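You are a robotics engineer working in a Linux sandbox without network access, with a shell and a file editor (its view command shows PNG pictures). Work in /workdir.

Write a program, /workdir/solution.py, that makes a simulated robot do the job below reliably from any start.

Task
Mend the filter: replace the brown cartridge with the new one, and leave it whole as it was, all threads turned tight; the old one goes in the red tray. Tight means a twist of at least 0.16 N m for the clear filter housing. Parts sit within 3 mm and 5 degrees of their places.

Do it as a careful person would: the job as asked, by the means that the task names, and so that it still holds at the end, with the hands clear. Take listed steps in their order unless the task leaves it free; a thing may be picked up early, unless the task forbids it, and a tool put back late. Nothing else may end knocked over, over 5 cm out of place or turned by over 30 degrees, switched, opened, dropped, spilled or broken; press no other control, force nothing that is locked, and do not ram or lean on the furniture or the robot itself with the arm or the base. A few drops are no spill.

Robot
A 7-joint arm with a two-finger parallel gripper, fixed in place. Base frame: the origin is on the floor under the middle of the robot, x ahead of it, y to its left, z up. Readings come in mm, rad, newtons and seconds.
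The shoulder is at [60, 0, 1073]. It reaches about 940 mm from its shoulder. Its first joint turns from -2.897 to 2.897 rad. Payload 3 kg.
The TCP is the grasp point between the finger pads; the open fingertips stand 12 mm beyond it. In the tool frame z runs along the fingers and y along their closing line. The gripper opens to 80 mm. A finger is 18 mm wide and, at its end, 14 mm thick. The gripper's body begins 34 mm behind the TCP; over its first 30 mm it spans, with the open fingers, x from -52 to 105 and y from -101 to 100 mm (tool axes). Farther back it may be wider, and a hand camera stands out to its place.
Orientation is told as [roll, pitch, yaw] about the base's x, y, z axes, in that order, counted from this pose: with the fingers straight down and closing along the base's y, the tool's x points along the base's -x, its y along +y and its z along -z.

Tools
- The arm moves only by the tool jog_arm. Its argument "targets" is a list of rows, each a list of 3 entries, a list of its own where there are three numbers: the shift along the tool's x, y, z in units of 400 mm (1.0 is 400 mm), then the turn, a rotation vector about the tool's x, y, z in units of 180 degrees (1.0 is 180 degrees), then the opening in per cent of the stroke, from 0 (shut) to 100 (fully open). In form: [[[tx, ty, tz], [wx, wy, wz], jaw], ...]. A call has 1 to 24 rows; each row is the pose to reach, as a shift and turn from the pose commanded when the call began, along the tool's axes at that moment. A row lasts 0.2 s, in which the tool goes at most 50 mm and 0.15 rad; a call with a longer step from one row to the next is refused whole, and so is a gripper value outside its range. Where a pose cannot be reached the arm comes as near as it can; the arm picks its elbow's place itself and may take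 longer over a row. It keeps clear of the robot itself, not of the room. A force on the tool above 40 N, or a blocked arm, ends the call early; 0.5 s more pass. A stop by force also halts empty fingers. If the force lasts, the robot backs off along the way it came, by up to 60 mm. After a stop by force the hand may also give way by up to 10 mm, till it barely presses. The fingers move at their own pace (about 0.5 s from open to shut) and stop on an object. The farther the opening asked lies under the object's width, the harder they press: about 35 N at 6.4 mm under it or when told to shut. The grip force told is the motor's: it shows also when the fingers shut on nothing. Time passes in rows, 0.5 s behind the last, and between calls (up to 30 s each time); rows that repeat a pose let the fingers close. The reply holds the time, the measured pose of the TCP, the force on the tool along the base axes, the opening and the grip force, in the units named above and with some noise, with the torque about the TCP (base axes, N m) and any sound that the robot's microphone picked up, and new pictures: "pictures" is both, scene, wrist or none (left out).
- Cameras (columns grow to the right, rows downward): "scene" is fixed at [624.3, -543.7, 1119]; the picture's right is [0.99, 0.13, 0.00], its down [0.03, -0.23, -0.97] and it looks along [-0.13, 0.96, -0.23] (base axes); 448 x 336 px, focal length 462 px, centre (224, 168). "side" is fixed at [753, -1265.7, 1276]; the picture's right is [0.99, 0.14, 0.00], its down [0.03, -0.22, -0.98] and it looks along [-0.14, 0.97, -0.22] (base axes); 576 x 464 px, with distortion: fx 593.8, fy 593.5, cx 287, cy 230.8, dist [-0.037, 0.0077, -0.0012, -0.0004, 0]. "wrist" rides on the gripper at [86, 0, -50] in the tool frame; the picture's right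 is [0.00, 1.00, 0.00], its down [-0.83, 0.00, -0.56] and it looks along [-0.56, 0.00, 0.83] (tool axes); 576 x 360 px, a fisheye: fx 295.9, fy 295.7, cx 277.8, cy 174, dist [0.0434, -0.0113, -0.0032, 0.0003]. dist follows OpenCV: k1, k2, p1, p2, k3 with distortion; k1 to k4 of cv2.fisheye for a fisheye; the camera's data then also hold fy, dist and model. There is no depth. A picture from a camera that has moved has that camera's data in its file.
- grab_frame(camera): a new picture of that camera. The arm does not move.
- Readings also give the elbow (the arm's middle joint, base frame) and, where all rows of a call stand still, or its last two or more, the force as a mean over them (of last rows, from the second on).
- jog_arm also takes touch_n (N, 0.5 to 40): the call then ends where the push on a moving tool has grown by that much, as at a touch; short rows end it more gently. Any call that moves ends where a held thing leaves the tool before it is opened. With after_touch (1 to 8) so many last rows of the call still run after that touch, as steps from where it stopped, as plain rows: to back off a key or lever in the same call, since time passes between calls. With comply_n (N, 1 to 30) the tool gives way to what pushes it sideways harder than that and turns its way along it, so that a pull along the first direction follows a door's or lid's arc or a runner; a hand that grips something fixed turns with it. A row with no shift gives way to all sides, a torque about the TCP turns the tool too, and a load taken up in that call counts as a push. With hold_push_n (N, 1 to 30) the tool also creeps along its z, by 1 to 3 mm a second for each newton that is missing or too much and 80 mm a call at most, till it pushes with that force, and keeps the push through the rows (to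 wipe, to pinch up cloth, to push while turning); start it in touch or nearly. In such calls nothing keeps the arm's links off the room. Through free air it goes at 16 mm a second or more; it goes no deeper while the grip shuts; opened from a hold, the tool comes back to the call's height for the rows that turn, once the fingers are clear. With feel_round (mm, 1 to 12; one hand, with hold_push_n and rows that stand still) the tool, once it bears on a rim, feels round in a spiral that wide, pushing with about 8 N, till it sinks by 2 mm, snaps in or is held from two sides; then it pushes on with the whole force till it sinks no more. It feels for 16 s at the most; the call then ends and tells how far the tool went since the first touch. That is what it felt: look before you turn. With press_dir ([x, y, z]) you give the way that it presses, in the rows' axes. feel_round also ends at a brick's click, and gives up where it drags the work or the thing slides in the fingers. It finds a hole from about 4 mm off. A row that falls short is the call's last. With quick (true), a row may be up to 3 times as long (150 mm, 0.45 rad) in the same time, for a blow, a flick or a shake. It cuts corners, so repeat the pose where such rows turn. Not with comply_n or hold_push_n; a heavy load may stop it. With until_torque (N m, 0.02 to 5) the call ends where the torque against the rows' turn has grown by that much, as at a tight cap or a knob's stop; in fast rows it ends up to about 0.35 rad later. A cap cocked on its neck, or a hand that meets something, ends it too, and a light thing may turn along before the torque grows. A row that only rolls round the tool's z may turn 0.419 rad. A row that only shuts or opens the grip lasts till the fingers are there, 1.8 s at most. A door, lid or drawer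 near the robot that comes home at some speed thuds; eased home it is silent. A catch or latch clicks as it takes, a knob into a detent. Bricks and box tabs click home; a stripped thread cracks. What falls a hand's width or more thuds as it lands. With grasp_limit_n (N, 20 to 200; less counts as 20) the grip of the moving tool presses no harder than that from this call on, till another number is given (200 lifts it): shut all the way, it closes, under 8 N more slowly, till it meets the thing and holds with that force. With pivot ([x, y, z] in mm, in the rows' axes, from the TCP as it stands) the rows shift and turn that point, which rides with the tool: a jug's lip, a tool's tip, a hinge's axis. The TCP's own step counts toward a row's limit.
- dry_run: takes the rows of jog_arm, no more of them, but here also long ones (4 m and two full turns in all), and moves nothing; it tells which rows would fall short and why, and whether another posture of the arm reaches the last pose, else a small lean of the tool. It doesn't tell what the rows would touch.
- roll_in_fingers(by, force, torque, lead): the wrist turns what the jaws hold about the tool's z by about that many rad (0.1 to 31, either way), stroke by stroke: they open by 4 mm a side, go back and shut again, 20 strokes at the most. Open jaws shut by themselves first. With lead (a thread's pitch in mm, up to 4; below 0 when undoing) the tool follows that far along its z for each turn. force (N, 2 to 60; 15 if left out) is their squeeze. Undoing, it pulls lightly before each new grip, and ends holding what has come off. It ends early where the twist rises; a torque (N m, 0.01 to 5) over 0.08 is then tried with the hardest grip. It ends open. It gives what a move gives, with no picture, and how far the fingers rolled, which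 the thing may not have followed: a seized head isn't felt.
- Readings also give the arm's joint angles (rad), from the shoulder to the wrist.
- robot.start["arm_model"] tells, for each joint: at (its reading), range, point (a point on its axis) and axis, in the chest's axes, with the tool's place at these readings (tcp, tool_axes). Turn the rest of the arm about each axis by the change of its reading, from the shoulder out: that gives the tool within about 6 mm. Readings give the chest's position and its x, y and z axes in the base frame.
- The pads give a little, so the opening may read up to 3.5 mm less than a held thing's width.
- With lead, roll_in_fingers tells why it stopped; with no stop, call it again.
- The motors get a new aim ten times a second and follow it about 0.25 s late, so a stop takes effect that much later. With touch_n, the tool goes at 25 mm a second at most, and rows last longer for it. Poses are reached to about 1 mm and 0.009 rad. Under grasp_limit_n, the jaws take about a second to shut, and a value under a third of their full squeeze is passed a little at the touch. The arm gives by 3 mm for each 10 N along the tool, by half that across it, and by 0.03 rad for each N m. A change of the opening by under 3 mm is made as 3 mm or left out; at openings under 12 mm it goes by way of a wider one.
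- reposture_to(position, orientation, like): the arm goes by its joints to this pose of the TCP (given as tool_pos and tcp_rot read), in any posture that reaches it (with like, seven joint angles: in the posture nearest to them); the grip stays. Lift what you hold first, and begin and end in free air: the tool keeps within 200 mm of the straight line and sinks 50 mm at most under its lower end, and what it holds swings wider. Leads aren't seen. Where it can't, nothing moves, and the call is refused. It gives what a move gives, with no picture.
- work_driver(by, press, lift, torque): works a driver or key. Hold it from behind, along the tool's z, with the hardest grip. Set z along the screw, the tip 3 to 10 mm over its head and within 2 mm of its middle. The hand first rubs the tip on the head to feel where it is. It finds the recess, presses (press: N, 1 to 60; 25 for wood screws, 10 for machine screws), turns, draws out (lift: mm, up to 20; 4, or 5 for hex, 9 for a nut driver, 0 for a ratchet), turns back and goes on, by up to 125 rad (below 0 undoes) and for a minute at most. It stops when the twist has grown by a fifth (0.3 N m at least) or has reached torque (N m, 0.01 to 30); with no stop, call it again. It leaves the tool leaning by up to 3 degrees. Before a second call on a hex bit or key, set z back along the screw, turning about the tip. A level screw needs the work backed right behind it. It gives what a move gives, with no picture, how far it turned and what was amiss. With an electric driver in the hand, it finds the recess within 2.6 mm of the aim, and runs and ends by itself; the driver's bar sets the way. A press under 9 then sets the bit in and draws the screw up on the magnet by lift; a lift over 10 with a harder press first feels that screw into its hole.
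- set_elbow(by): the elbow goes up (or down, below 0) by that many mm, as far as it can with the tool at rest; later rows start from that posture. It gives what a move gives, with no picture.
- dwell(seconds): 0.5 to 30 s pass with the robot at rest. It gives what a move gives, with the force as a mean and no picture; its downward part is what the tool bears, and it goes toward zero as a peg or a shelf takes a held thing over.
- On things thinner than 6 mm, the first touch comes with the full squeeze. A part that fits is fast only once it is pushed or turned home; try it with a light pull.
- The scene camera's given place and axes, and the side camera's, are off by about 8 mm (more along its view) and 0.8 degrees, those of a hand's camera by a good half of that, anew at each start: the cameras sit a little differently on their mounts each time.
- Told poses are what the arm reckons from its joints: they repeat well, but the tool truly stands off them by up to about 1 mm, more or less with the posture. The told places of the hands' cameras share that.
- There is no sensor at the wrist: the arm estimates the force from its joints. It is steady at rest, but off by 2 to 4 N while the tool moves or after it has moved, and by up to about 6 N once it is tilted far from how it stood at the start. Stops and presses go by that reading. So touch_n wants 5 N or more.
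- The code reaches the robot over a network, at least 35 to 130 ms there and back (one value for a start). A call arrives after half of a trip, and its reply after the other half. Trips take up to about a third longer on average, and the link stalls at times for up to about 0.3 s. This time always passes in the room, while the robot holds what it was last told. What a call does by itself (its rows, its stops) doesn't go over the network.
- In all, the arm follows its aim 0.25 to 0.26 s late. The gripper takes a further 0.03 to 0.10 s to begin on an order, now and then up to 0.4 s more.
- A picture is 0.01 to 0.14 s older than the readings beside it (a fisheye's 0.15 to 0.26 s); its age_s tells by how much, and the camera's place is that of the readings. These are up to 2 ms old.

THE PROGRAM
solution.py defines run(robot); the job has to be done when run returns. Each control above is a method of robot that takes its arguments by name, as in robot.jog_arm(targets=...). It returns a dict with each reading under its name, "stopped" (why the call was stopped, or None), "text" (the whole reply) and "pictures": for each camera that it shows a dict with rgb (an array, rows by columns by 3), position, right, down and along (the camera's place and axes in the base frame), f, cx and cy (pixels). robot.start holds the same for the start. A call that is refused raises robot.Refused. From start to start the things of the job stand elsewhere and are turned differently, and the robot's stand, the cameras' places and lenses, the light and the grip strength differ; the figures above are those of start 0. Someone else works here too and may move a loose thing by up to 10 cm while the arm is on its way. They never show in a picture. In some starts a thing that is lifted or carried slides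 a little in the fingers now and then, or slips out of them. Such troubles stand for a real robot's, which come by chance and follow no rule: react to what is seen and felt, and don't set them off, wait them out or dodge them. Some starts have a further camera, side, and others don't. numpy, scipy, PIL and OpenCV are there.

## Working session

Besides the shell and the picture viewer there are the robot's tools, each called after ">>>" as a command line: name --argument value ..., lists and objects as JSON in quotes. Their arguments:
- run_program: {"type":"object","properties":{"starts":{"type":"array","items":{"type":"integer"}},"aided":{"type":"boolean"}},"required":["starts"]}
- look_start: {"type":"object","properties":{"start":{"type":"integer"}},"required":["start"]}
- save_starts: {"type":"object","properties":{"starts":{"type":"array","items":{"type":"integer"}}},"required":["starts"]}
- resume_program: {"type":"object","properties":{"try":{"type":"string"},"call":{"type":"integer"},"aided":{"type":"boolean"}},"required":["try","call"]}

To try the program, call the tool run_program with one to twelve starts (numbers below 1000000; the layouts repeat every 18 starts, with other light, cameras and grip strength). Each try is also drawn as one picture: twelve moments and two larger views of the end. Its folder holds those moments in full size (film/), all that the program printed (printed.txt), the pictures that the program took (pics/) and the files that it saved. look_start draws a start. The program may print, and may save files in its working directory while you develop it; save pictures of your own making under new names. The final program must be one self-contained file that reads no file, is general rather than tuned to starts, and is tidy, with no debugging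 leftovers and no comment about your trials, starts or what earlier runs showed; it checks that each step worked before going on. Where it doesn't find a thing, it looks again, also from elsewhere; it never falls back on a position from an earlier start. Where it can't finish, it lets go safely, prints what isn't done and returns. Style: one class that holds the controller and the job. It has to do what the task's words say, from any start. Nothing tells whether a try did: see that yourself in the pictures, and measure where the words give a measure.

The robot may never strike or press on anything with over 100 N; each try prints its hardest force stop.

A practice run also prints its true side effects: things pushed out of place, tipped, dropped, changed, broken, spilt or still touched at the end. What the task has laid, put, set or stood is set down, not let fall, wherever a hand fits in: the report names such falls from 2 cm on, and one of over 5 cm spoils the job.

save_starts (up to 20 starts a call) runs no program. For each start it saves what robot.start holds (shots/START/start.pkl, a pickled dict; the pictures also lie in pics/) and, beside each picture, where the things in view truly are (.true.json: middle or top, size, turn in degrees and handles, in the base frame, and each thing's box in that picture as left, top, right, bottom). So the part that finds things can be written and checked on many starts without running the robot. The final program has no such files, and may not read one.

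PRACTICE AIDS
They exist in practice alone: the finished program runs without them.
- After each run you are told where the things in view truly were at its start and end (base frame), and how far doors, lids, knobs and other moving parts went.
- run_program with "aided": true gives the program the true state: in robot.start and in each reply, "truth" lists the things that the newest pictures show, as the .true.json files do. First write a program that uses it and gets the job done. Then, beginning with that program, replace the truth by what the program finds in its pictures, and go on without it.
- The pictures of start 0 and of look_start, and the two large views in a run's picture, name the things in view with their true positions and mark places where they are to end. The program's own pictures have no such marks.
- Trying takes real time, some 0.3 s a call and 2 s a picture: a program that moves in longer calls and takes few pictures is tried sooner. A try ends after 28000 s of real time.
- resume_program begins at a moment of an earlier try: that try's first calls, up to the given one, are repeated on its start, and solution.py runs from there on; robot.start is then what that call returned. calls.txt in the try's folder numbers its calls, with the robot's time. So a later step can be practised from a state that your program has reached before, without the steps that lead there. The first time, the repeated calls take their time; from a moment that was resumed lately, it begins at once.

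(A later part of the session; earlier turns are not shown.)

View /workdir/dev/m_scene0.png

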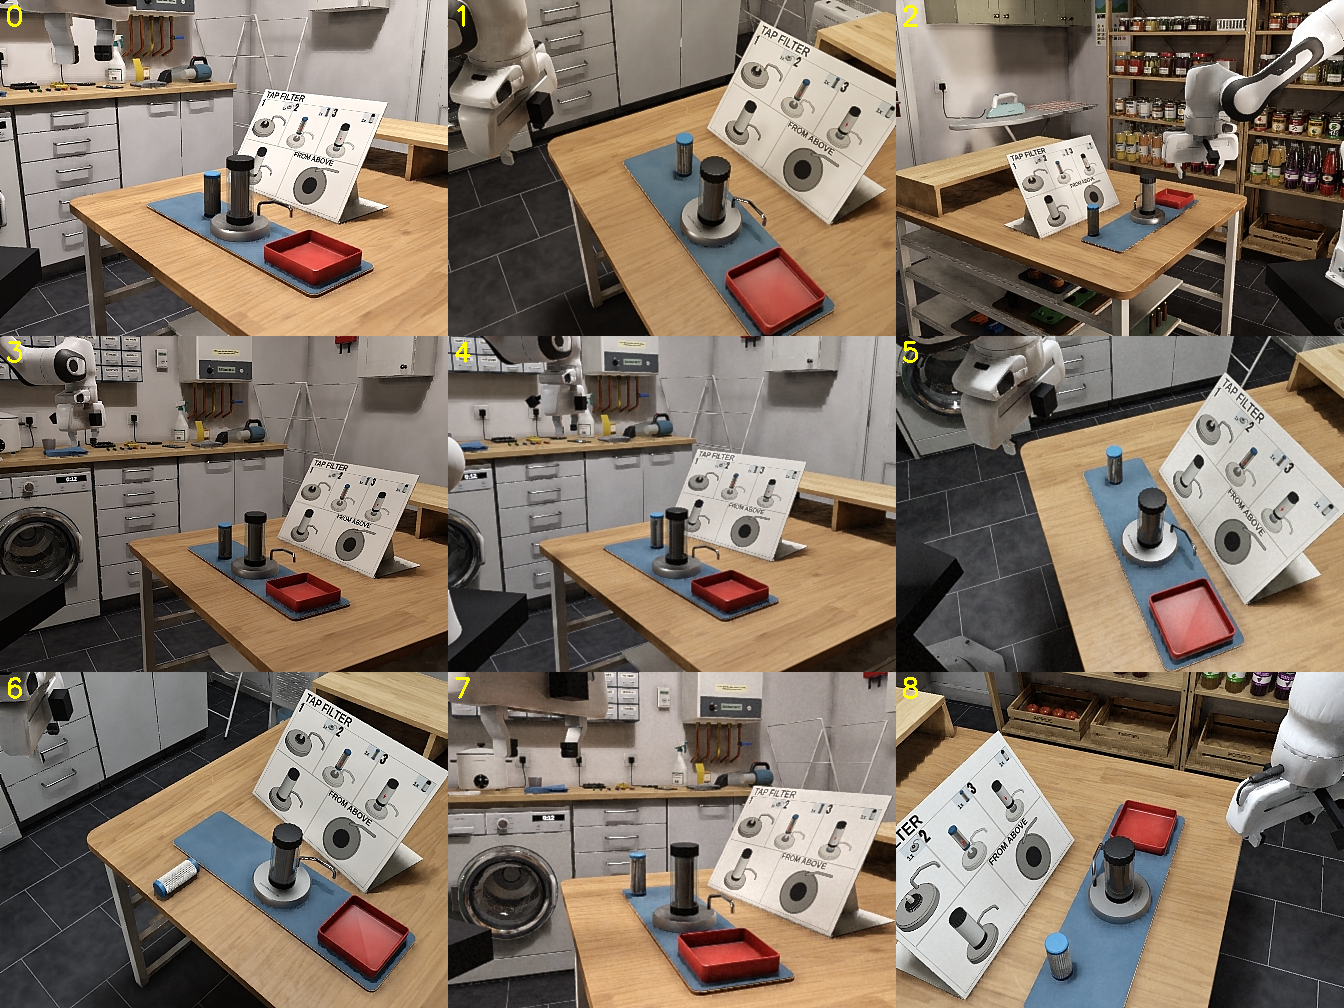

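View /workdir/dev/m_scene1.png

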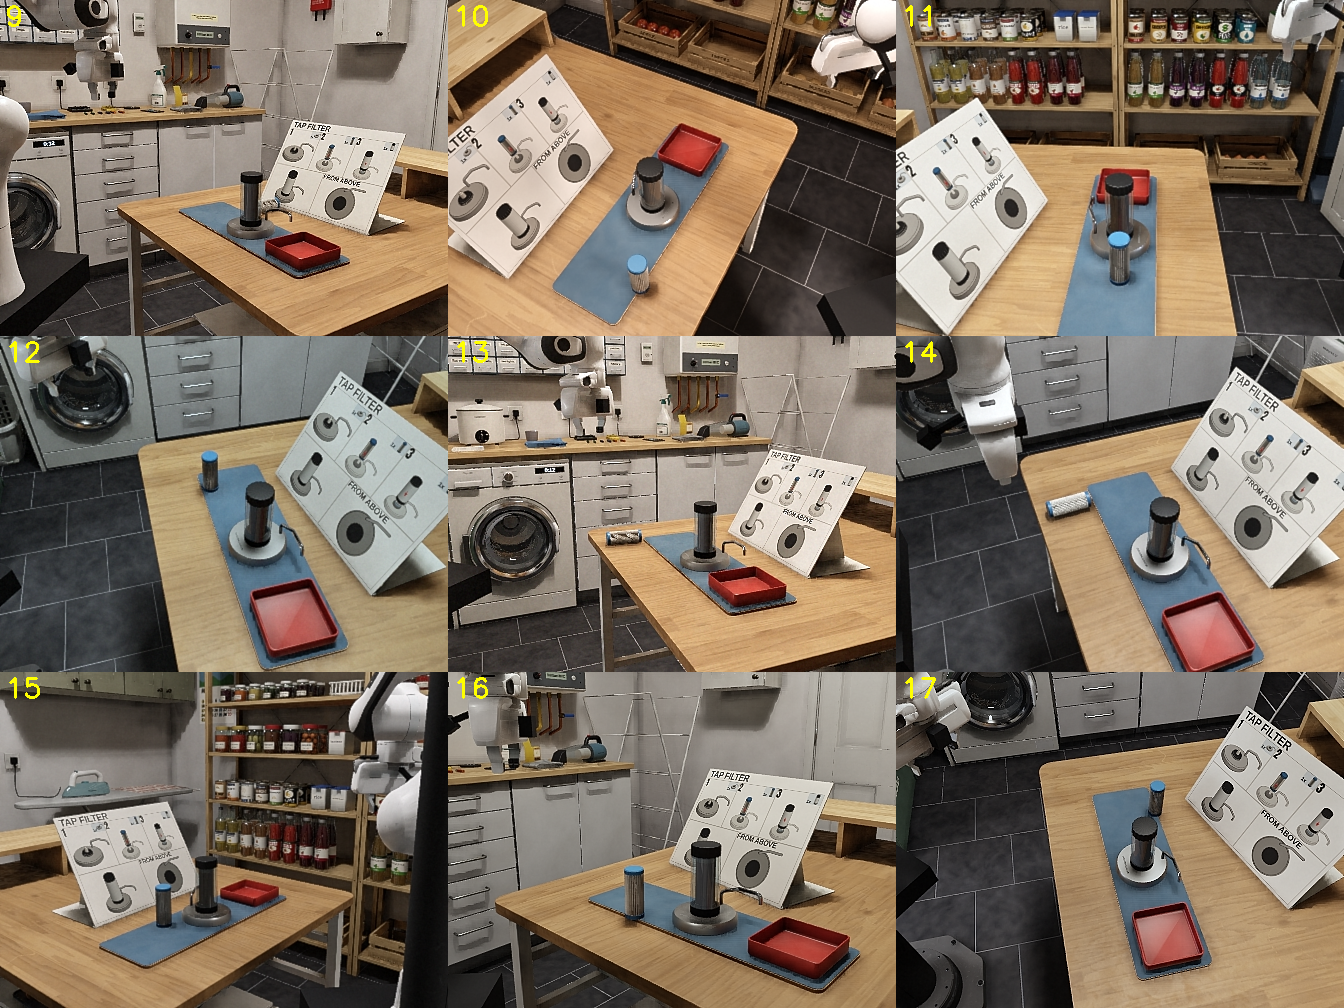

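View /workdir/dev/m_wrist0.png

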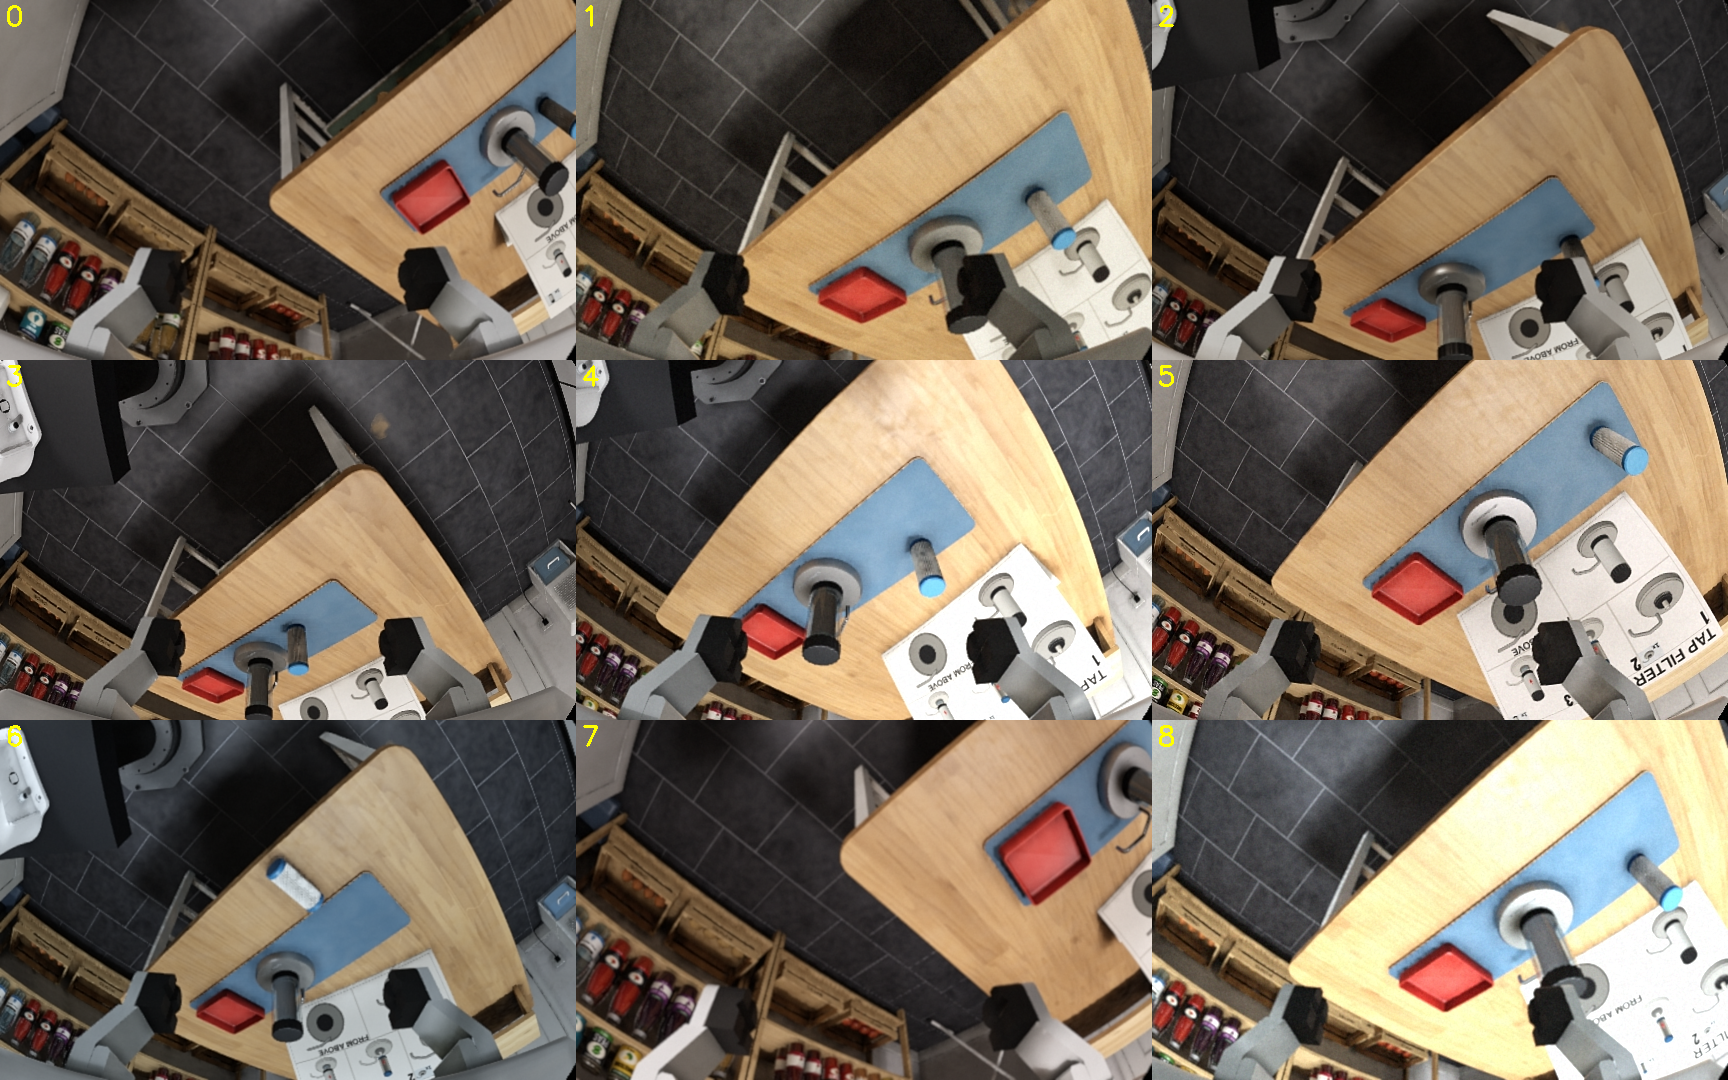

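```bash
cd /workdir; python3 -c "
import pickle,cv2,numpy as np
def crop(i,x0,y0,x1,y1,k):
    s=pickle.load(open(f'shots/{i}/start.pkl','rb'))
    im=s['pictures']['scene']['rgb'][y0:y1,x0:x1,::-1]
    return cv2.resize(im,None,fx=k,fy=k,interpolation=cv2.INTER_CUBIC)
cv2.imwrite('dev/c.png',crop(6,140,0,448,260,4))
"
for i in 1 6 9; do cat shots/$i/pics/000_side.true.json; echo;  cat shots/$i/pics/000_wrist.true.json; echo; done
```

```text
{"time_s": 0.0, "things": [{"name": "new cartridge", "centre": [586.0, 578.0, 789.0], "size": [40.0, 40.0, 103.0], "yaw": -11.0, "tilt": 0, "foot_top_z": [738.0, 841.0], "box": [148, 228, 185, 265]}, {"name": "clear filter housing", "centre": [682.0, 435.0, 830.0], "size": [59.0, 59.0, 139.0], "yaw": -45.0, "tilt": 0, "foot_top_z": [760.0, 899.0], "box": [251, 198, 292, 253]}, {"name": "brown cartridge", "centre": [682.0, 435.0, 823.0], "size": [40.0, 40.0, 103.0], "yaw": -45.0, "tilt": 0, "foot_top_z": [772.0, 875.0], "box": [263, 235, 285, 246]}, {"name": "red tray", "top": [827.0, 297.0, 742.0], "size": [120.0, 120.0], "yaw": -45.0}, {"name": "filter foot", "centre": [695.0, 429.0, 771.0], "size": [155.0, 139.0, 66.0], "yaw": -45.0, "tilt": 0, "foot_top_z": [738.0, 804.0], "box": [235, 175, 313, 276]}, {"name": "blue filter mat", "centre": [686.0, 438.0, 734.0], "size": [560.0, 170.0, 8.0], "yaw": -45.0, "tilt": 0, "foot_top_z": [730.0, 738.0], "box": [104, 143, 441, 336]}]}
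{"time_s": 0.0, "things": [{"name": "new cartridge", "centre": [586.0, 578.0, 789.0], "size": [40.0, 40.0, 103.0], "yaw": -11.0, "tilt": 0, "foot_top_z": [738.0, 841.0], "box": [446, 186, 502, 254]}, {"name": "clear filter housing", "centre": [682.0, 435.0, 830.0], "size": [59.0, 59.0, 139.0], "yaw": -45.0, "tilt": 0, "foot_top_z": [760.0, 899.0], "box": [350, 237, 420, 339]}, {"name": "brown cartridge", "centre": [682.0, 435.0, 823.0], "size": [40.0, 40.0, 103.0], "yaw": -45.0, "tilt": 0, "foot_top_z": [772.0, 875.0], "box": [358, 248, 392, 312]}, {"name": "red tray", "top": [827.0, 297.0, 742.0], "size": [120.0, 120.0], "yaw": -45.0}, {"name": "filter foot", "centre": [695.0, 429.0, 771.0], "size": [155.0, 139.0, 66.0], "yaw": -45.0, "tilt": 0, "foot_top_z": [738.0, 804.0], "box": [330, 214, 409, 307]}, {"name": "blue filter mat", "centre": [686.0, 438.0, 734.0], "size": [560.0, 170.0, 8.0], "yaw": -45.0, "tilt": 0, "foot_top_z": [730.0, 738.0], "box": [230, 99, 513, 296]}]}
{"time_s": 0.0, "things": [{"name": "new cartridge", "centre": [240.0, 521.0, 750.0], "size": [40.0, 40.0, 103.0], "yaw": -45.0, "tilt": 90, "foot_top_z": [726.0, 773.0], "box": [220, 257, 259, 316]}, {"name": "clear filter housing", "centre": [470.0, 506.0, 830.0], "size": [59.0, 59.0, 139.0], "yaw": -45.0, "tilt": 0, "foot_top_z": [760.0, 899.0], "box": [279, 141, 315, 194]}, {"name": "brown cartridge", "centre": [470.0, 506.0, 823.0], "size": [40.0, 40.0, 103.0], "yaw": -45.0, "tilt": 0, "foot_top_z": [772.0, 875.0], "box": [286, 175, 306, 187]}, {"name": "red tray", "top": [615.0, 368.0, 742.0], "size": [120.0, 120.0], "yaw": -45.0}]}
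{"time_s": 0.0, "things": [{"name": "new cartridge", "centre": [240.0, 521.0, 750.0], "size": [40.0, 40.0, 103.0], "yaw": -45.0, "tilt": 90, "foot_top_z": [726.0, 773.0], "box": [266, 138, 324, 192]}, {"name": "clear filter housing", "centre": [470.0, 506.0, 830.0], "size": [59.0, 59.0, 139.0], "yaw": -45.0, "tilt": 0, "foot_top_z": [760.0, 899.0], "box": [271, 250, 305, 323]}, {"name": "brown cartridge", "centre": [470.0, 506.0, 823.0], "size": [40.0, 40.0, 103.0], "yaw": -45.0, "tilt": 0, "foot_top_z": [772.0, 875.0], "box": [277, 258, 298, 301]}, {"name": "red tray", "top": [615.0, 368.0, 742.0], "size": [120.0, 120.0], "yaw": -45.0}]}
{"time_s": 0.0, "things": [{"name": "new cartridge", "centre": [514.0, 671.0, 750.0], "size": [40.0, 40.0, 103.0], "yaw": -45.0, "tilt": 90, "foot_top_z": [728.0, 772.0], "box": [110, 342, 179, 384]}, {"name": "clear filter housing", "centre": [506.0, 470.0, 830.0], "size": [59.0, 59.0, 139.0], "yaw": -45.0, "tilt": 0, "foot_top_z": [760.0, 899.0], "box": [259, 254, 299, 355]}, {"name": "brown cartridge", "centre": [506.0, 470.0, 823.0], "size": [40.0, 40.0, 103.0], "yaw": -45.0, "tilt": 0, "foot_top_z": [772.0, 875.0], "box": [266, 275, 293, 344]}, {"name": "red tray", "top": [651.0, 332.0, 742.0], "size": [120.0, 120.0], "yaw": -45.0}]}
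{"time_s": 0.0, "things": [{"name": "new cartridge", "centre": [514.0, 671.0, 750.0], "size": [40.0, 40.0, 103.0], "yaw": -45.0, "tilt": 90, "foot_top_z": [728.0, 772.0], "box": [364, 232, 396, 265]}, {"name": "clear filter housing", "centre": [506.0, 470.0, 830.0], "size": [59.0, 59.0, 139.0], "yaw": -45.0, "tilt": 0, "foot_top_z": [760.0, 899.0], "box": [280, 246, 317, 323]}, {"name": "brown cartridge", "centre": [506.0, 470.0, 823.0], "size": [40.0, 40.0, 103.0], "yaw": -45.0, "tilt": 0, "foot_top_z": [772.0, 875.0], "box": [285, 254, 309, 300]}, {"name": "red tray", "top": [651.0, 332.0, 742.0], "size": [120.0, 120.0], "yaw": -45.0}]}
```

View /workdir/dev/c.png

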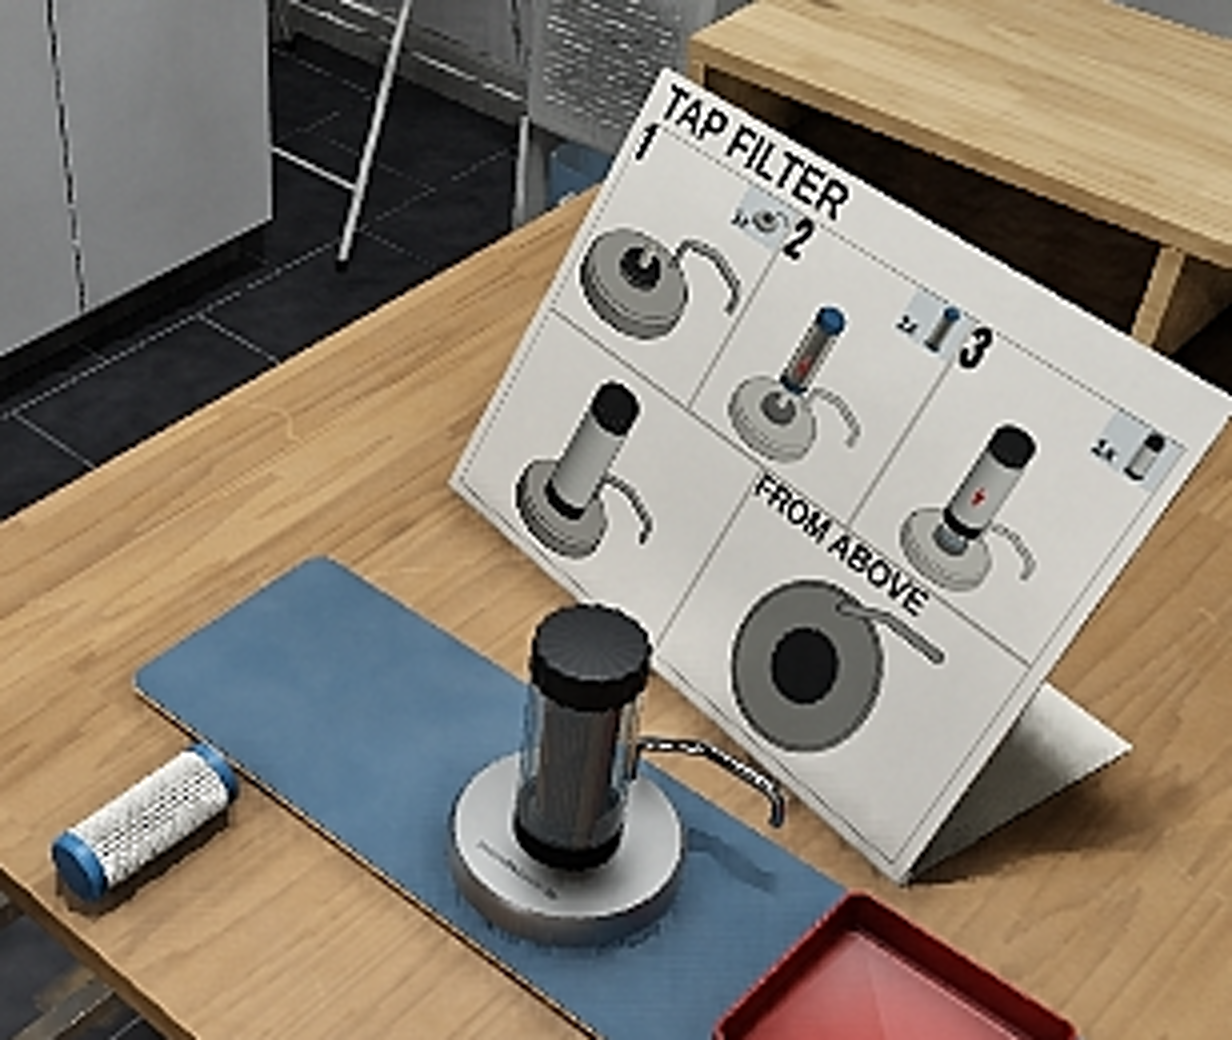

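>>> save_starts --starts '[18,19,20,21,22,23,24,25,26,27,28,29,30,31,32,33,34,35]'

```text
shots/18: start.pkl, pics/000_scene.true.json, pics/000_wrist.true.json, pics/000_side.true.json
shots/19: start.pkl, pics/000_scene.true.json, pics/000_wrist.true.json, pics/000_side.true.json
shots/20: start.pkl, pics/000_scene.true.json, pics/000_wrist.true.json, pics/000_side.true.json
shots/21: start.pkl, pics/000_scene.true.json, pics/000_wrist.true.json, pics/000_side.true.json
shots/22: start.pkl, pics/000_scene.true.json, pics/000_wrist.true.json, pics/000_side.true.json
shots/23: start.pkl, pics/000_scene.true.json, pics/000_wrist.true.json, pics/000_side.true.json
shots/24: start.pkl, pics/000_scene.true.json, pics/000_wrist.true.json, pics/000_side.true.json
shots/25: start.pkl, pics/000_scene.true.json, pics/000_wrist.true.json, pics/000_side.true.json
shots/26: start.pkl, pics/000_scene.true.json, pics/000_wrist.true.json, pics/000_side.true.json
shots/27: start.pkl, pics/000_scene.true.json, pics/000_wrist.true.json, pics/000_side.true.json
shots/28: start.pkl, pics/000_scene.true.json, pics/000_wrist.true.json, pics/000_side.true.json
shots/29: start.pkl, pics/000_scene.true.json, pics/000_wrist.true.json, pics/000_side.true.json
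shots/30: start.pkl, pics/000_scene.true.json, pics/000_wrist.true.json, pics/000_side.true.json
shots/31: start.pkl, pics/000_scene.true.json, pics/000_wrist.true.json, pics/000_side.true.json
shots/32: start.pkl, pics/000_scene.true.json, pics/000_wrist.true.json, pics/000_side.true.json
shots/33: start.pkl, pics/000_scene.true.json, pics/000_wrist.true.json, pics/000_side.true.json
shots/34: start.pkl, pics/000_scene.true.json, pics/000_wrist.true.json, pics/000_side.true.json
shots/35: start.pkl, pics/000_scene.true.json, pics/000_wrist.true.json, pics/000_side.true.json
```

```bash
cd /workdir; cat > dev/base.py <<'EOF'
import numpy as np, cv2, pickle, time
from scipy.spatial.transform import Rotation as Rot
DOWN=np.diag([-1.,1.,-1.])
def rz(a): return Rot.from_rotvec([0,0,a]).as_matrix()
def ry(a): return Rot.from_rotvec([0,a,0]).as_matrix()
class B:
    def __init__(s,robot):
        s.robot=robot; s.r=robot.start; s.jaw=100 if s.r['grip_width']>78 else 0; s.log=[]
    @property
    def p(s): return np.array(s.r['tool_pos'],float)
    @property
    def R(s): return Rot.from_euler('xyz',s.r['tcp_rot']).as_matrix()@DOWN
    def show(s,tag=''):
        r=s.r
        print(tag,'t',r['clock'],'p',r['tool_pos'],'rot',r['tcp_rot'],'F',r['contact_force'],'T',r['ft_torque'],'w',r['grip_width'],r['grasp_force'],'q7',r['joint angles'][6],'stop',r['stopped'])
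    def extra(s):
        for l in s.r['text'].split('\n'):
            if not l.startswith(('clock','tool_pos','tcp_rot','contact_force','ft_torque','grip_width','grasp_force','joint angles','elbow','chest')): print('   |',l[:400])
    def rows(s,rows,**kw):
        t=[[list(map(float,np.array(d)/400)),list(map(float,np.array(w)/np.pi)),float(j)] for d,w,j in rows]
        s.r=s.robot.jog_arm(targets=t,**kw); return s.r
    def rel(s,d=(0,0,0),w=(0,0,0),jaw=None,step=40,ast=0.12,hold=0,**kw):
        if jaw is not None: s.jaw=jaw
        d=np.array(d,float); w=np.array(w,float)
        n=max(1,int(np.ceil(max(np.linalg.norm(d)/step,np.linalg.norm(w)/ast))))
        return s.rows([(d*k/n,w*k/n,s.jaw) for k in range(1,n+1)]+[(d,w,s.jaw)]*hold,**kw)
    def go(s,p,R=None,jaw=None,step=40,**kw):
        if R is None: R=s.R
        while True:
            d=s.R.T@(np.array(p)-s.p); w=Rot.from_matrix(s.R.T@R).as_rotvec()
            n=max(np.linalg.norm(d)/step,np.linalg.norm(w)/0.12)
            if n<=23: return s.rel(d,w,jaw,step,**kw)
            s.rel(d*22/n,w*22/n,jaw,step)
            if s.r['stopped']: return s.r
    def pic(s,cam='wrist'):
        r=s.robot.grab_frame(camera=cam)
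        s.log.append({k:v for k,v in r.items()}); s.log[-1]['arm']={k:s.r[k] for k in('tool_pos','tcp_rot','grip_width')}
        return r
    def save(s): pickle.dump(s.log,open('log.pkl','wb'))
    def truth(s,name):
        for t in s.robot.start['truth']:
            if t['name']==name: return t
EOF
cat > dev/e1.py <<'EOF'
def run(robot):
    b=B(robot)
    print(robot.start['truth'])
    H=np.array(b.truth('clear filter housing')['centre']); C=np.array(b.truth('new cartridge')['centre'])
    R=rz(np.pi/4)@DOWN
    b.go([H[0]-60,H[1]-60,1080],R); b.show(); b.extra()
    r=b.pic(); print(r.keys()); print(r['text'])
    b.go([H[0],H[1],1000],R); b.show(); b.pic()
    b.go([H[0],H[1],930],R); b.show(); b.pic()
    b.go([C[0],C[1],1000],R); b.show(); b.pic()
    b.go([C[0]+20,C[1]-20,900],R); b.show(); b.pic(); b.pic('scene')
    b.go([C[0],C[1],1000],R)
    b.go([C[0]-40,C[1]-40,950],rz(np.pi/4)@ry(-0.3)@DOWN); b.show(); b.pic()
    b.save()
EOF
cat dev/base.py dev/e1.py > solution.py
python3 -c "
import pickle,json
for i in range(18,36):
    s=pickle.load(open(f'shots/{i}/start.pkl','rb'))
    t=json.load(open(f'shots/{i}/pics/000_scene.true.json'))['things']
    print(i,s['tool_pos'],list(s['pictures']),s['pictures']['scene']['position'],[(x['name'][:5],x.get('centre',x.get('top')),x['yaw']) for x in t[:2]])
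"
```

```text
18 [416.4, 280.9, 1073.9] ['scene', 'wrist', 'side'] [ 576.1 -138.6 1599.3] [('new c', [469.0, 448.0, 789.0], -9.0), ('clear', [541.0, 364.0, 830.0], -45.0)]
19 [87.4, 376.9, 1060.1] ['scene', 'wrist', 'side'] [ 644.  -227.9 1612. ] [('new c', [586.0, 578.0, 789.0], -11.0), ('clear', [682.0, 435.0, 830.0], -45.0)]
20 [427.5, 139.6, 1031.9] ['scene', 'wrist', 'side'] [-264.9  717.6 1111.1] [('new c', [470.0, 681.0, 789.0], -107.0), ('clear', [576.0, 470.0, 830.0], -45.0)]
21 [449.0, -35.3, 1028.6] ['scene', 'wrist', 'side'] [ 940.1 -818.  1135.8] [('new c', [504.0, 514.0, 789.0], 59.0), ('clear', [612.0, 435.0, 830.0], -45.0)]
22 [269.4, 460.7, 1061.4] ['scene', 'wrist', 'side'] [ 997.4 -151.  1100. ] [('new c', [383.0, 599.0, 789.0], 90.0), ('clear', [470.0, 435.0, 830.0], -45.0)]
23 [431.9, 242.3, 1064.4] ['scene', 'wrist', 'side'] [ 799.2 -693.4 1137.5] [('new c', [381.0, 586.0, 789.0], -99.0), ('clear', [541.0, 435.0, 830.0], -45.0)]
24 [401.5, 21.9, 1103.6] ['scene', 'wrist', 'side'] [-697.   745.3 1243.5] [('new c', [240.0, 521.0, 750.0], -45.0), ('clear', [470.0, 506.0, 830.0], -45.0)]
25 [388.5, 133.3, 1106.5] ['scene', 'wrist', 'side'] [-254.2  661.7 1101.2] [('new c', [284.0, 556.0, 789.0], 140.0), ('clear', [470.0, 435.0, 830.0], -45.0)]
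26 [118.1, 501.5, 1089.9] ['scene', 'wrist', 'side'] [ 662.1 -369.7 1093.2] [('new c', [514.0, 674.0, 789.0], 144.0), ('clear', [612.0, 506.0, 830.0], -45.0)]
27 [159.2, 492.2, 1106.2] ['scene', 'wrist', 'side'] [1024.8 -152.  1090.8] [('new c', [514.0, 671.0, 750.0], -45.0), ('clear', [506.0, 470.0, 830.0], -45.0)]
28 [433.2, 219.3, 1043.9] ['scene', 'wrist', 'side'] [ 872.9 -237.4 1074.8] [('new c', [289.0, 578.0, 789.0], -26.0), ('clear', [470.0, 506.0, 830.0], -45.0)]
29 [218.3, 368.8, 1095.0] ['scene', 'wrist', 'side'] [ 628.4  -90.4 1535.5] [('new c', [421.0, 614.0, 789.0], -158.0), ('clear', [506.0, 541.0, 830.0], -45.0)]
30 [389.4, 164.5, 1059.1] ['scene', 'wrist', 'side'] [ -45.4  550.4 1518.7] [('new c', [386.0, 653.0, 789.0], 16.0), ('clear', [576.0, 541.0, 830.0], -45.0)]
31 [416.8, 314.3, 1063.1] ['scene', 'wrist', 'side'] [ 829.8 -148.2 1438.1] [('new c', [359.0, 557.0, 750.0], 128.0), ('clear', [647.0, 470.0, 830.0], -45.0)]
32 [486.5, 44.3, 1056.3] ['scene', 'wrist', 'side'] [ -62.2 -978.  1192.4] [('new c', [548.0, 141.0, 750.0], -89.0), ('clear', [690.0, -75.0, 830.0], -90.0)]
33 [479.5, 237.7, 1111.8] ['scene', 'wrist', 'side'] [-913.4  513.3 1302.3] [('new c', [503.0, 474.0, 789.0], 140.0), ('clear', [541.0, 364.0, 830.0], -45.0)]
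34 [432.5, 301.5, 1086.0] ['scene', 'wrist', 'side'] [ 585.1 -459.  1104.3] [('new c', [366.0, 436.0, 789.0], -103.0), ('clear', [506.0, 400.0, 830.0], -45.0)]
35 [459.7, 88.7, 1031.9] ['scene', 'wrist', 'side'] [ -22.9  609.5 1468.9] [('new c', [547.0, 690.0, 789.0], -65.0), ('clear', [612.0, 506.0, 830.0], -45.0)]
```

>>> run_program --starts '[6]' --aided true

```text
start 6: the program ran to its end; ended at 13 s after 14 calls; force stops 0; side effects: none; picture: runs/003_start6/film.png
truly, at the start (base frame, mm): new cartridge middle [240.0, 521.0, 750.0], turned -45.0 degrees; clear filter housing middle [470.0, 506.0, 830.0], turned -45.0 degrees; brown cartridge middle [470.0, 506.0, 823.0], turned -45.0 degrees; red tray top [615.0, 368.0, 742.0], turned -45.0 degrees
truly, at the end (base frame, mm): new cartridge middle [240.0, 521.0, 750.0], turned -45.0 degrees; clear filter housing middle [470.0, 506.0, 830.0], turned -45.0 degrees; brown cartridge middle [470.0, 506.0, 823.0], turned -45.0 degrees; red tray top [615.0, 368.0, 742.0], turned -45.0 degrees; filter foot middle [482.0, 500.0, 771.0], turned -45.0 degrees; blue filter mat middle [474.0, 509.0, 734.0], turned -45.0 degrees
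[{'name': 'new cartridge', 'centre': [240.0, 521.0, 750.0], 'size': [40.0, 40.0, 103.0], 'yaw': -45.0, 'tilt': 90, 'foot_top_z': [726.0, 773.0]}, {'name': 'clear filter housing', 'centre': [470.0, 506.0, 830.0], 'size': [59.0, 59.0, 139.0], 'yaw': -45.0, 'tilt': 0, 'foot_top_z': [760.0, 899.0]}, {'name': 'brown cartridge', 'centre': [470.0, 506.0, 823.0], 'size': [40.0, 40.0, 103.0], 'yaw': -45.0, 'tilt': 0, 'foot_top_z': [772.0, 875.0]}, {'name': 'red tray', 'top': [615.0, 368.0, 742.0], 'size': [120.0, 120.0], 'yaw': -45.0}]
 t 3.1 p [409.7, 446.2, 1079.9] rot [-0.002, 0.005, 0.782] F [0.1, -1.4, -1.0] T [0.15, 0.06, 0.01] w 80.0 0.1 q7 0.131 stop None
   | joints allow a turn about the tool's z of: [1.92, -3.665]
dict_keys(['stopped', 'text', 'taken', 'truth', 'pictures'])
taken
 t 5.1 p [470.7, 506.0, 1001.4] rot [-0.004, -0.003, 0.79] F [0.5, -1.4, -0.4] T [0.18, -0.06, -0.05] w 80.0 0.1 q7 0.117 stop None
 t 6.9 p [469.4, 506.1, 929.1] rot [0.003, 0.0, 0.782] F [0.7, -0.7, 0.8] T [0.15, 0.02, 0.08] w 80.0 0.0 q7 0.129 stop None
 t 8.9 p [239.6, 520.3, 1000.2] rot [0.0, -0.005, 0.787] F [-0.4, -0.6, -1.2] T [0.23, -0.07, 0.02] w 80.0 0.0 q7 0.469 stop None
 t 10.2 p [259.8, 501.5, 900.2] rot [0.003, 0.0, 0.789] F [-0.7, -0.3, -0.2] T [0.09, -0.16, 0.05] w 80.0 0.1 q7 0.454 stop None
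 t 12.7 p [199.6, 480.8, 950.3] rot [0.005, -0.304, 0.787] F [2.0, 0.2, -0.4] T [0.17, 0.22, 0.07] w 80.0 0.1 q7 0.815 stop None
```

```bash
cd /workdir; ls -R runs/003_start6; cat runs/003_start6/calls.txt | head -20; cat > dev/mont.py <<'EOF'
import sys,glob,cv2,numpy as np
def mont(files,out,cols=3,k=1.0):
    ims=[]
    for f in files:
        im=cv2.imread(f); 
        c=np.zeros((360,576,3),np.uint8)
        s=min(1,576/im.shape[1],360/im.shape[0])
        if s<1: im=cv2.resize(im,None,fx=s,fy=s,interpolation=cv2.INTER_AREA)
        c[:im.shape[0],:im.shape[1]]=im[:360,:576]
        cv2.putText(c,f.split('/')[-1][:-4],(5,20),0,0.6,(0,255,255),2); ims.append(c)
    while len(ims)%cols: ims.append(np.zeros_like(ims[0]))
    m=np.vstack([np.hstack(ims[i:i+cols]) for i in range(0,len(ims),cols)])
    if k!=1: m=cv2.resize(m,None,fx=k,fy=k,interpolation=cv2.INTER_AREA if k<1 else cv2.INTER_CUBIC)
    cv2.imwrite(out,m)
if __name__=='__main__':
    mont(sys.argv[3:],'/workdir/dev/m.png',int(sys.argv[1]),float(sys.argv[2]))
EOF
python3 dev/mont.py 3 1 $(ls runs/003_start6/pics/*wrist.png | tail -6)
```

```text
runs/003_start6:
calls.txt
film
film.png
log.pkl
pics
printed.txt
solution.py

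runs/003_start6/film:
00_0s.png
01_0s.png
02_5s.png
03_5s.png
04_5s.png
05_10s.png
06_10s.png
07_10s.png
08_10s.png
09_10s.png
10_13s.png
11_13s.png

runs/003_start6/pics:
000_scene.json
000_scene.png
000_side.json
000_side.png
000_wrist.json
000_wrist.png
002_wrist.json
002_wrist.png
005_wrist.json
005_wrist.png
007_wrist.json
007_wrist.png
009_wrist.json
009_wrist.png
012_wrist.json
012_wrist.png
013_scene.json
013_scene.png
016_wrist.json
016_wrist.png
1 3.1 s jog_arm
2 3.2 s grab_frame
3 5.1 s jog_arm
4 5.2 s grab_frame
5 6.9 s jog_arm
6 7.0 s grab_frame
7 8.9 s jog_arm
8 9.0 s grab_frame
9 10.2 s jog_arm
10 10.3 s grab_frame
11 10.3 s grab_frame
12 11.5 s jog_arm
13 12.7 s jog_arm
14 12.8 s grab_frame
```

View /workdir/dev/m.png

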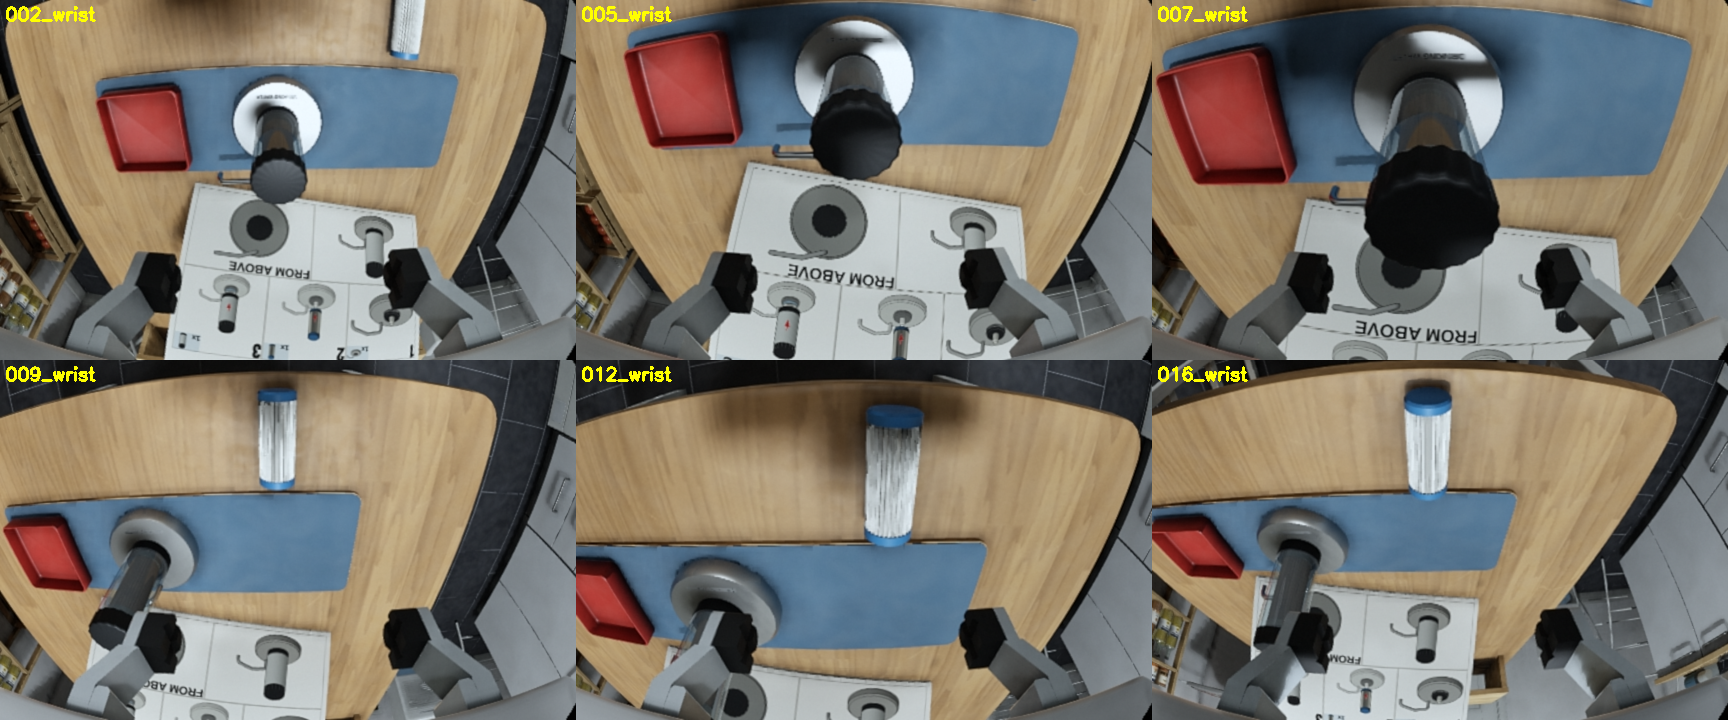

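```bash
cd /workdir; python3 - <<'EOF'
s=open('dev/base.py').read()
s=s.replace("s.log=[]\n","s.log=[]; s.sync()\n    def sync(s): s.cp=s.p; s.cR=s.R\n")
s=s.replace("s.r=s.robot.jog_arm(targets=t,**kw); return s.r","""s.r=s.robot.jog_arm(targets=t,**kw)
        if s.r['stopped'] or set(kw)&{'hold_push_n','comply_n'}: s.sync()
        else:
            d,w,_=rows[-1]; s.cp=s.cp+s.cR@np.array(d,float); s.cR=s.cR@Rot.from_rotvec(w).as_matrix()
        return s.r""")
s=s.replace("if R is None: R=s.R","if R is None: R=s.cR").replace("d=s.R.T@(np.array(p)-s.p); w=Rot.from_matrix(s.R.T@R).as_rotvec()","d=s.cR.T@(np.array(p)-s.cp); w=Rot.from_matrix(s.cR.T@R).as_rotvec()")
s=s.replace("'elbow','chest')","'elbow','chest','truth')")
open('dev/base.py','w').write(s)
EOF
cat > dev/e2.py <<'EOF'
def run(robot):
    b=B(robot)
    H=np.array(b.truth('clear filter housing')['centre'])
    R=rz(np.pi/4-1.5)@DOWN
    b.go([H[0],H[1],1000],R); b.show(); b.extra()
    b.go([H[0],H[1],885],R,hold=2); b.show()
    b.rel(jaw=0,hold=3); b.show('grip'); b.extra()
    b.pic()
    for k in range(4):
        b.rel(w=(0,0,-0.05),hold=2); b.show('turn'); 
    for k in range(11):
        b.rel(w=(0,0,-0.4),hold=2); b.show('turn'); 
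    b.extra()
    r=b.pic(); print(r['truth'])
    b.rel(jaw=100,hold=3); b.show('open')
    b.save()
EOF
cat dev/base.py dev/e2.py > solution.py
```

```text
(no output)
```

>>> run_program --starts '[0]' --aided true

```text
start 0: the program ran to its end; ended at 35 s after 21 calls; force stops 0; side effects: none; picture: runs/004_start0/film.png
truly, at the start (base frame, mm): new cartridge middle [469.0, 448.0, 789.0], turned -9.0 degrees; clear filter housing middle [541.0, 364.0, 830.0], turned -45.0 degrees; brown cartridge middle [541.0, 364.0, 823.0], turned -45.0 degrees; red tray top [686.0, 226.0, 742.0], turned -45.0 degrees
truly, at the end (base frame, mm): new cartridge middle [468.0, 447.0, 789.0], turned -9.0 degrees; clear filter housing middle [540.0, 364.0, 832.0], turned -142.0 degrees; brown cartridge middle [540.0, 364.0, 823.0], turned -45.0 degrees; red tray top [686.0, 226.0, 742.0], turned -45.0 degrees; filter foot middle [552.0, 358.0, 771.0], turned -45.0 degrees; blue filter mat middle [544.0, 368.0, 734.0], turned -45.0 degrees; red tray middle [686.0, 226.0, 753.0], turned -45.0 degrees; tap filter leaflet middle [679.0, 659.0, 863.0], turned -46.0 degrees
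0.9, 0.6, 3.0] T [0.08, 0.01, -0.12] w 57.6 34.9 q7 0.316 stop None
turn t 20.2 p [541.1, 363.3, 885.3] rot [-0.003, 0.0, 1.088] F [2.7, 1.3, 0.7] T [-0.04, -0.36, -0.05] w 57.6 35.3 q7 -0.052 stop None
turn t 22.1 p [541.3, 363.2, 885.3] rot [-0.003, 0.002, 1.483] F [2.6, -1.4, 2.8] T [0.03, -0.34, -0.1] w 57.6 35.0 q7 -0.407 stop None
turn t 23.9 p [541.5, 363.3, 885.5] rot [-0.004, 0.002, 1.883] F [3.5, -1.6, 3.3] T [0.15, 0.16, -0.03] w 57.6 34.8 q7 -0.773 stop None
turn t 25.8 p [541.7, 363.3, 885.6] rot [-0.003, 0.002, 2.287] F [3.2, 1.7, 1.6] T [0.01, -0.22, 0.12] w 57.6 34.9 q7 -1.138 stop None
turn t 27.6 p [541.7, 363.5, 885.8] rot [-0.004, 0.002, 2.691] F [4.9, 1.8, 0.9] T [0.06, -0.02, 0.04] w 57.6 35.0 q7 -1.513 stop None
turn t 29.5 p [541.6, 363.6, 885.8] rot [-0.003, 0.003, 3.087] F [4.8, -0.5, 4.6] T [0.23, -0.07, 0.02] w 57.6 35.2 q7 -1.876 stop None
turn t 31.3 p [541.5, 363.8, 886.0] rot [-0.003, 0.004, -2.798] F [2.8, 0.5, 4.2] T [0.0, 0.06, -0.04] w 57.6 34.8 q7 -2.251 stop None
turn t 33.1 p [541.2, 364.0, 886.1] rot [-0.002, 0.003, -2.396] F [4.6, -1.5, 5.4] T [0.49, 0.11, -0.13] w 57.6 35.2 q7 -2.628 stop None
   | mean force: [4.4, -1.24, 5.3]
   | joints allow a turn about the tool's z of: [5.236, -1.047]
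[{'name': 'new cartridge', 'centre': [468.0, 447.0, 789.0], 'size': [40.0, 40.0, 103.0], 'yaw': -9.0, 'tilt': 0, 'foot_top_z': [738.0, 841.0]}, {'name': 'clear filter housing', 'centre': [540.0, 364.0, 832.0], 'size': [59.0, 59.0, 139.0], 'yaw': -142.0, 'tilt': 0, 'foot_top_z': [762.0, 901.0]}, {'name': 'brown cartridge', 'centre': [540.0, 364.0, 823.0], 'size': [40.0, 40.0, 103.0], 'yaw': -45.0, 'tilt': 0, 'foot_top_z': [772.0, 875.0]}, {'name': 'red tray', 'top': [686.0, 226.0, 742.0], 'size': [120.0, 120.0], 'yaw': -45.0}, {'name': 'filter foot', 'centre': [552.0, 358.0, 771.0], 'size': [155.0, 139.0, 66.0], 'yaw': -45.0, 'tilt': 0, 'foot_top_z': [738.0, 804.0]}, {'name': 'blue filter mat', 'centre': [544.0, 368.0, 734.0], 'size': [560.0, 170.0, 8.0], 'yaw': -45.0, 'tilt': 0, 'foot_top_z': [730.0, 738.0]}, {'name': 'red tray', 'centre': [686.0, 226.0, 753.0], 'size': [130.0, 130.0, 30.0], 'yaw': -45.0, 'tilt': 0, 'foot_top_z': [738.0, 768.0]}, {'name': 'tap filter leaflet', 'centre': [679.0, 659.0, 863.0], 'size': [420.0, 193.0, 265.0], 'yaw': -46.0, 'tilt': 0, 'foot_top_z': [730.0, 995.0]}]
open t 35.4 p [541.3, 363.9, 886.1] rot [-0.002, 0.003, -2.394] F [1.2, -1.1, 0.5] T [0.23, -0.08, -0.08] w 79.8 0.1 q7 -2.63 stop None
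```

```bash
cd /workdir; head -12 runs/004_start0/printed.txt | cut -c1-250
```

```text
 t 3.7 p [540.3, 362.8, 999.4] rot [-0.004, 0.0, -0.712] F [0.4, 0.3, 0.9] T [0.15, -0.01, 0.02] w 80.1 0.2 q7 1.485 stop None
   | joints allow a turn about the tool's z of: [0.524, -5.585]
 t 6.1 p [540.1, 363.6, 884.3] rot [-0.004, -0.002, -0.71] F [0.9, 0.0, 0.8] T [0.16, -0.1, -0.07] w 80.1 0.0 q7 1.59 stop None
grip t 7.8 p [540.8, 364.4, 884.2] rot [-0.005, -0.002, -0.71] F [3.6, 2.8, 1.1] T [0.24, -0.12, 0.0] w 57.6 34.7 q7 1.588 stop None
   | mean force: [3.16, 2.22, 0.97]
   | joints allow a turn about the tool's z of: [0.524, -5.585]
turn t 9.2 p [540.8, 364.4, 884.2] rot [-0.005, -0.002, -0.676] F [1.3, 1.4, 0.3] T [0.17, -0.15, -0.31] w 57.6 35.0 q7 1.555 stop None
turn t 10.4 p [540.7, 364.3, 884.3] rot [-0.005, -0.002, -0.628] F [1.1, 2.7, 0.9] T [0.04, -0.02, -0.26] w 57.6 35.2 q7 1.511 stop None
turn t 11.6 p [540.7, 364.2, 884.3] rot [-0.006, -0.002, -0.573] F [0.4, 1.3, 1.5] T [0.27, 0.02, -0.26] w 57.6 34.8 q7 1.461 stop None
turn t 12.9 p [540.7, 364.2, 884.3] rot [-0.005, -0.002, -0.527] F [0.8, 2.0, 1.1] T [0.05, 0.09, -0.2] w 57.6 34.5 q7 1.419 stop None
turn t 14.7 p [540.7, 363.9, 884.5] rot [-0.005, -0.001, -0.117] F [-0.4, 0.7, 1.4] T [-0.11, -0.13, -0.04] w 57.6 35.5 q7 1.042 stop None
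turn t 16.5 p [540.8, 363.8, 885.0] rot [-0.005, -0.002, 0.284] F [1.1, 1.8, 1.5] T [-0.06, 0.02, 0.26] w 57.6 35.4 q7 0.686 stop None
```

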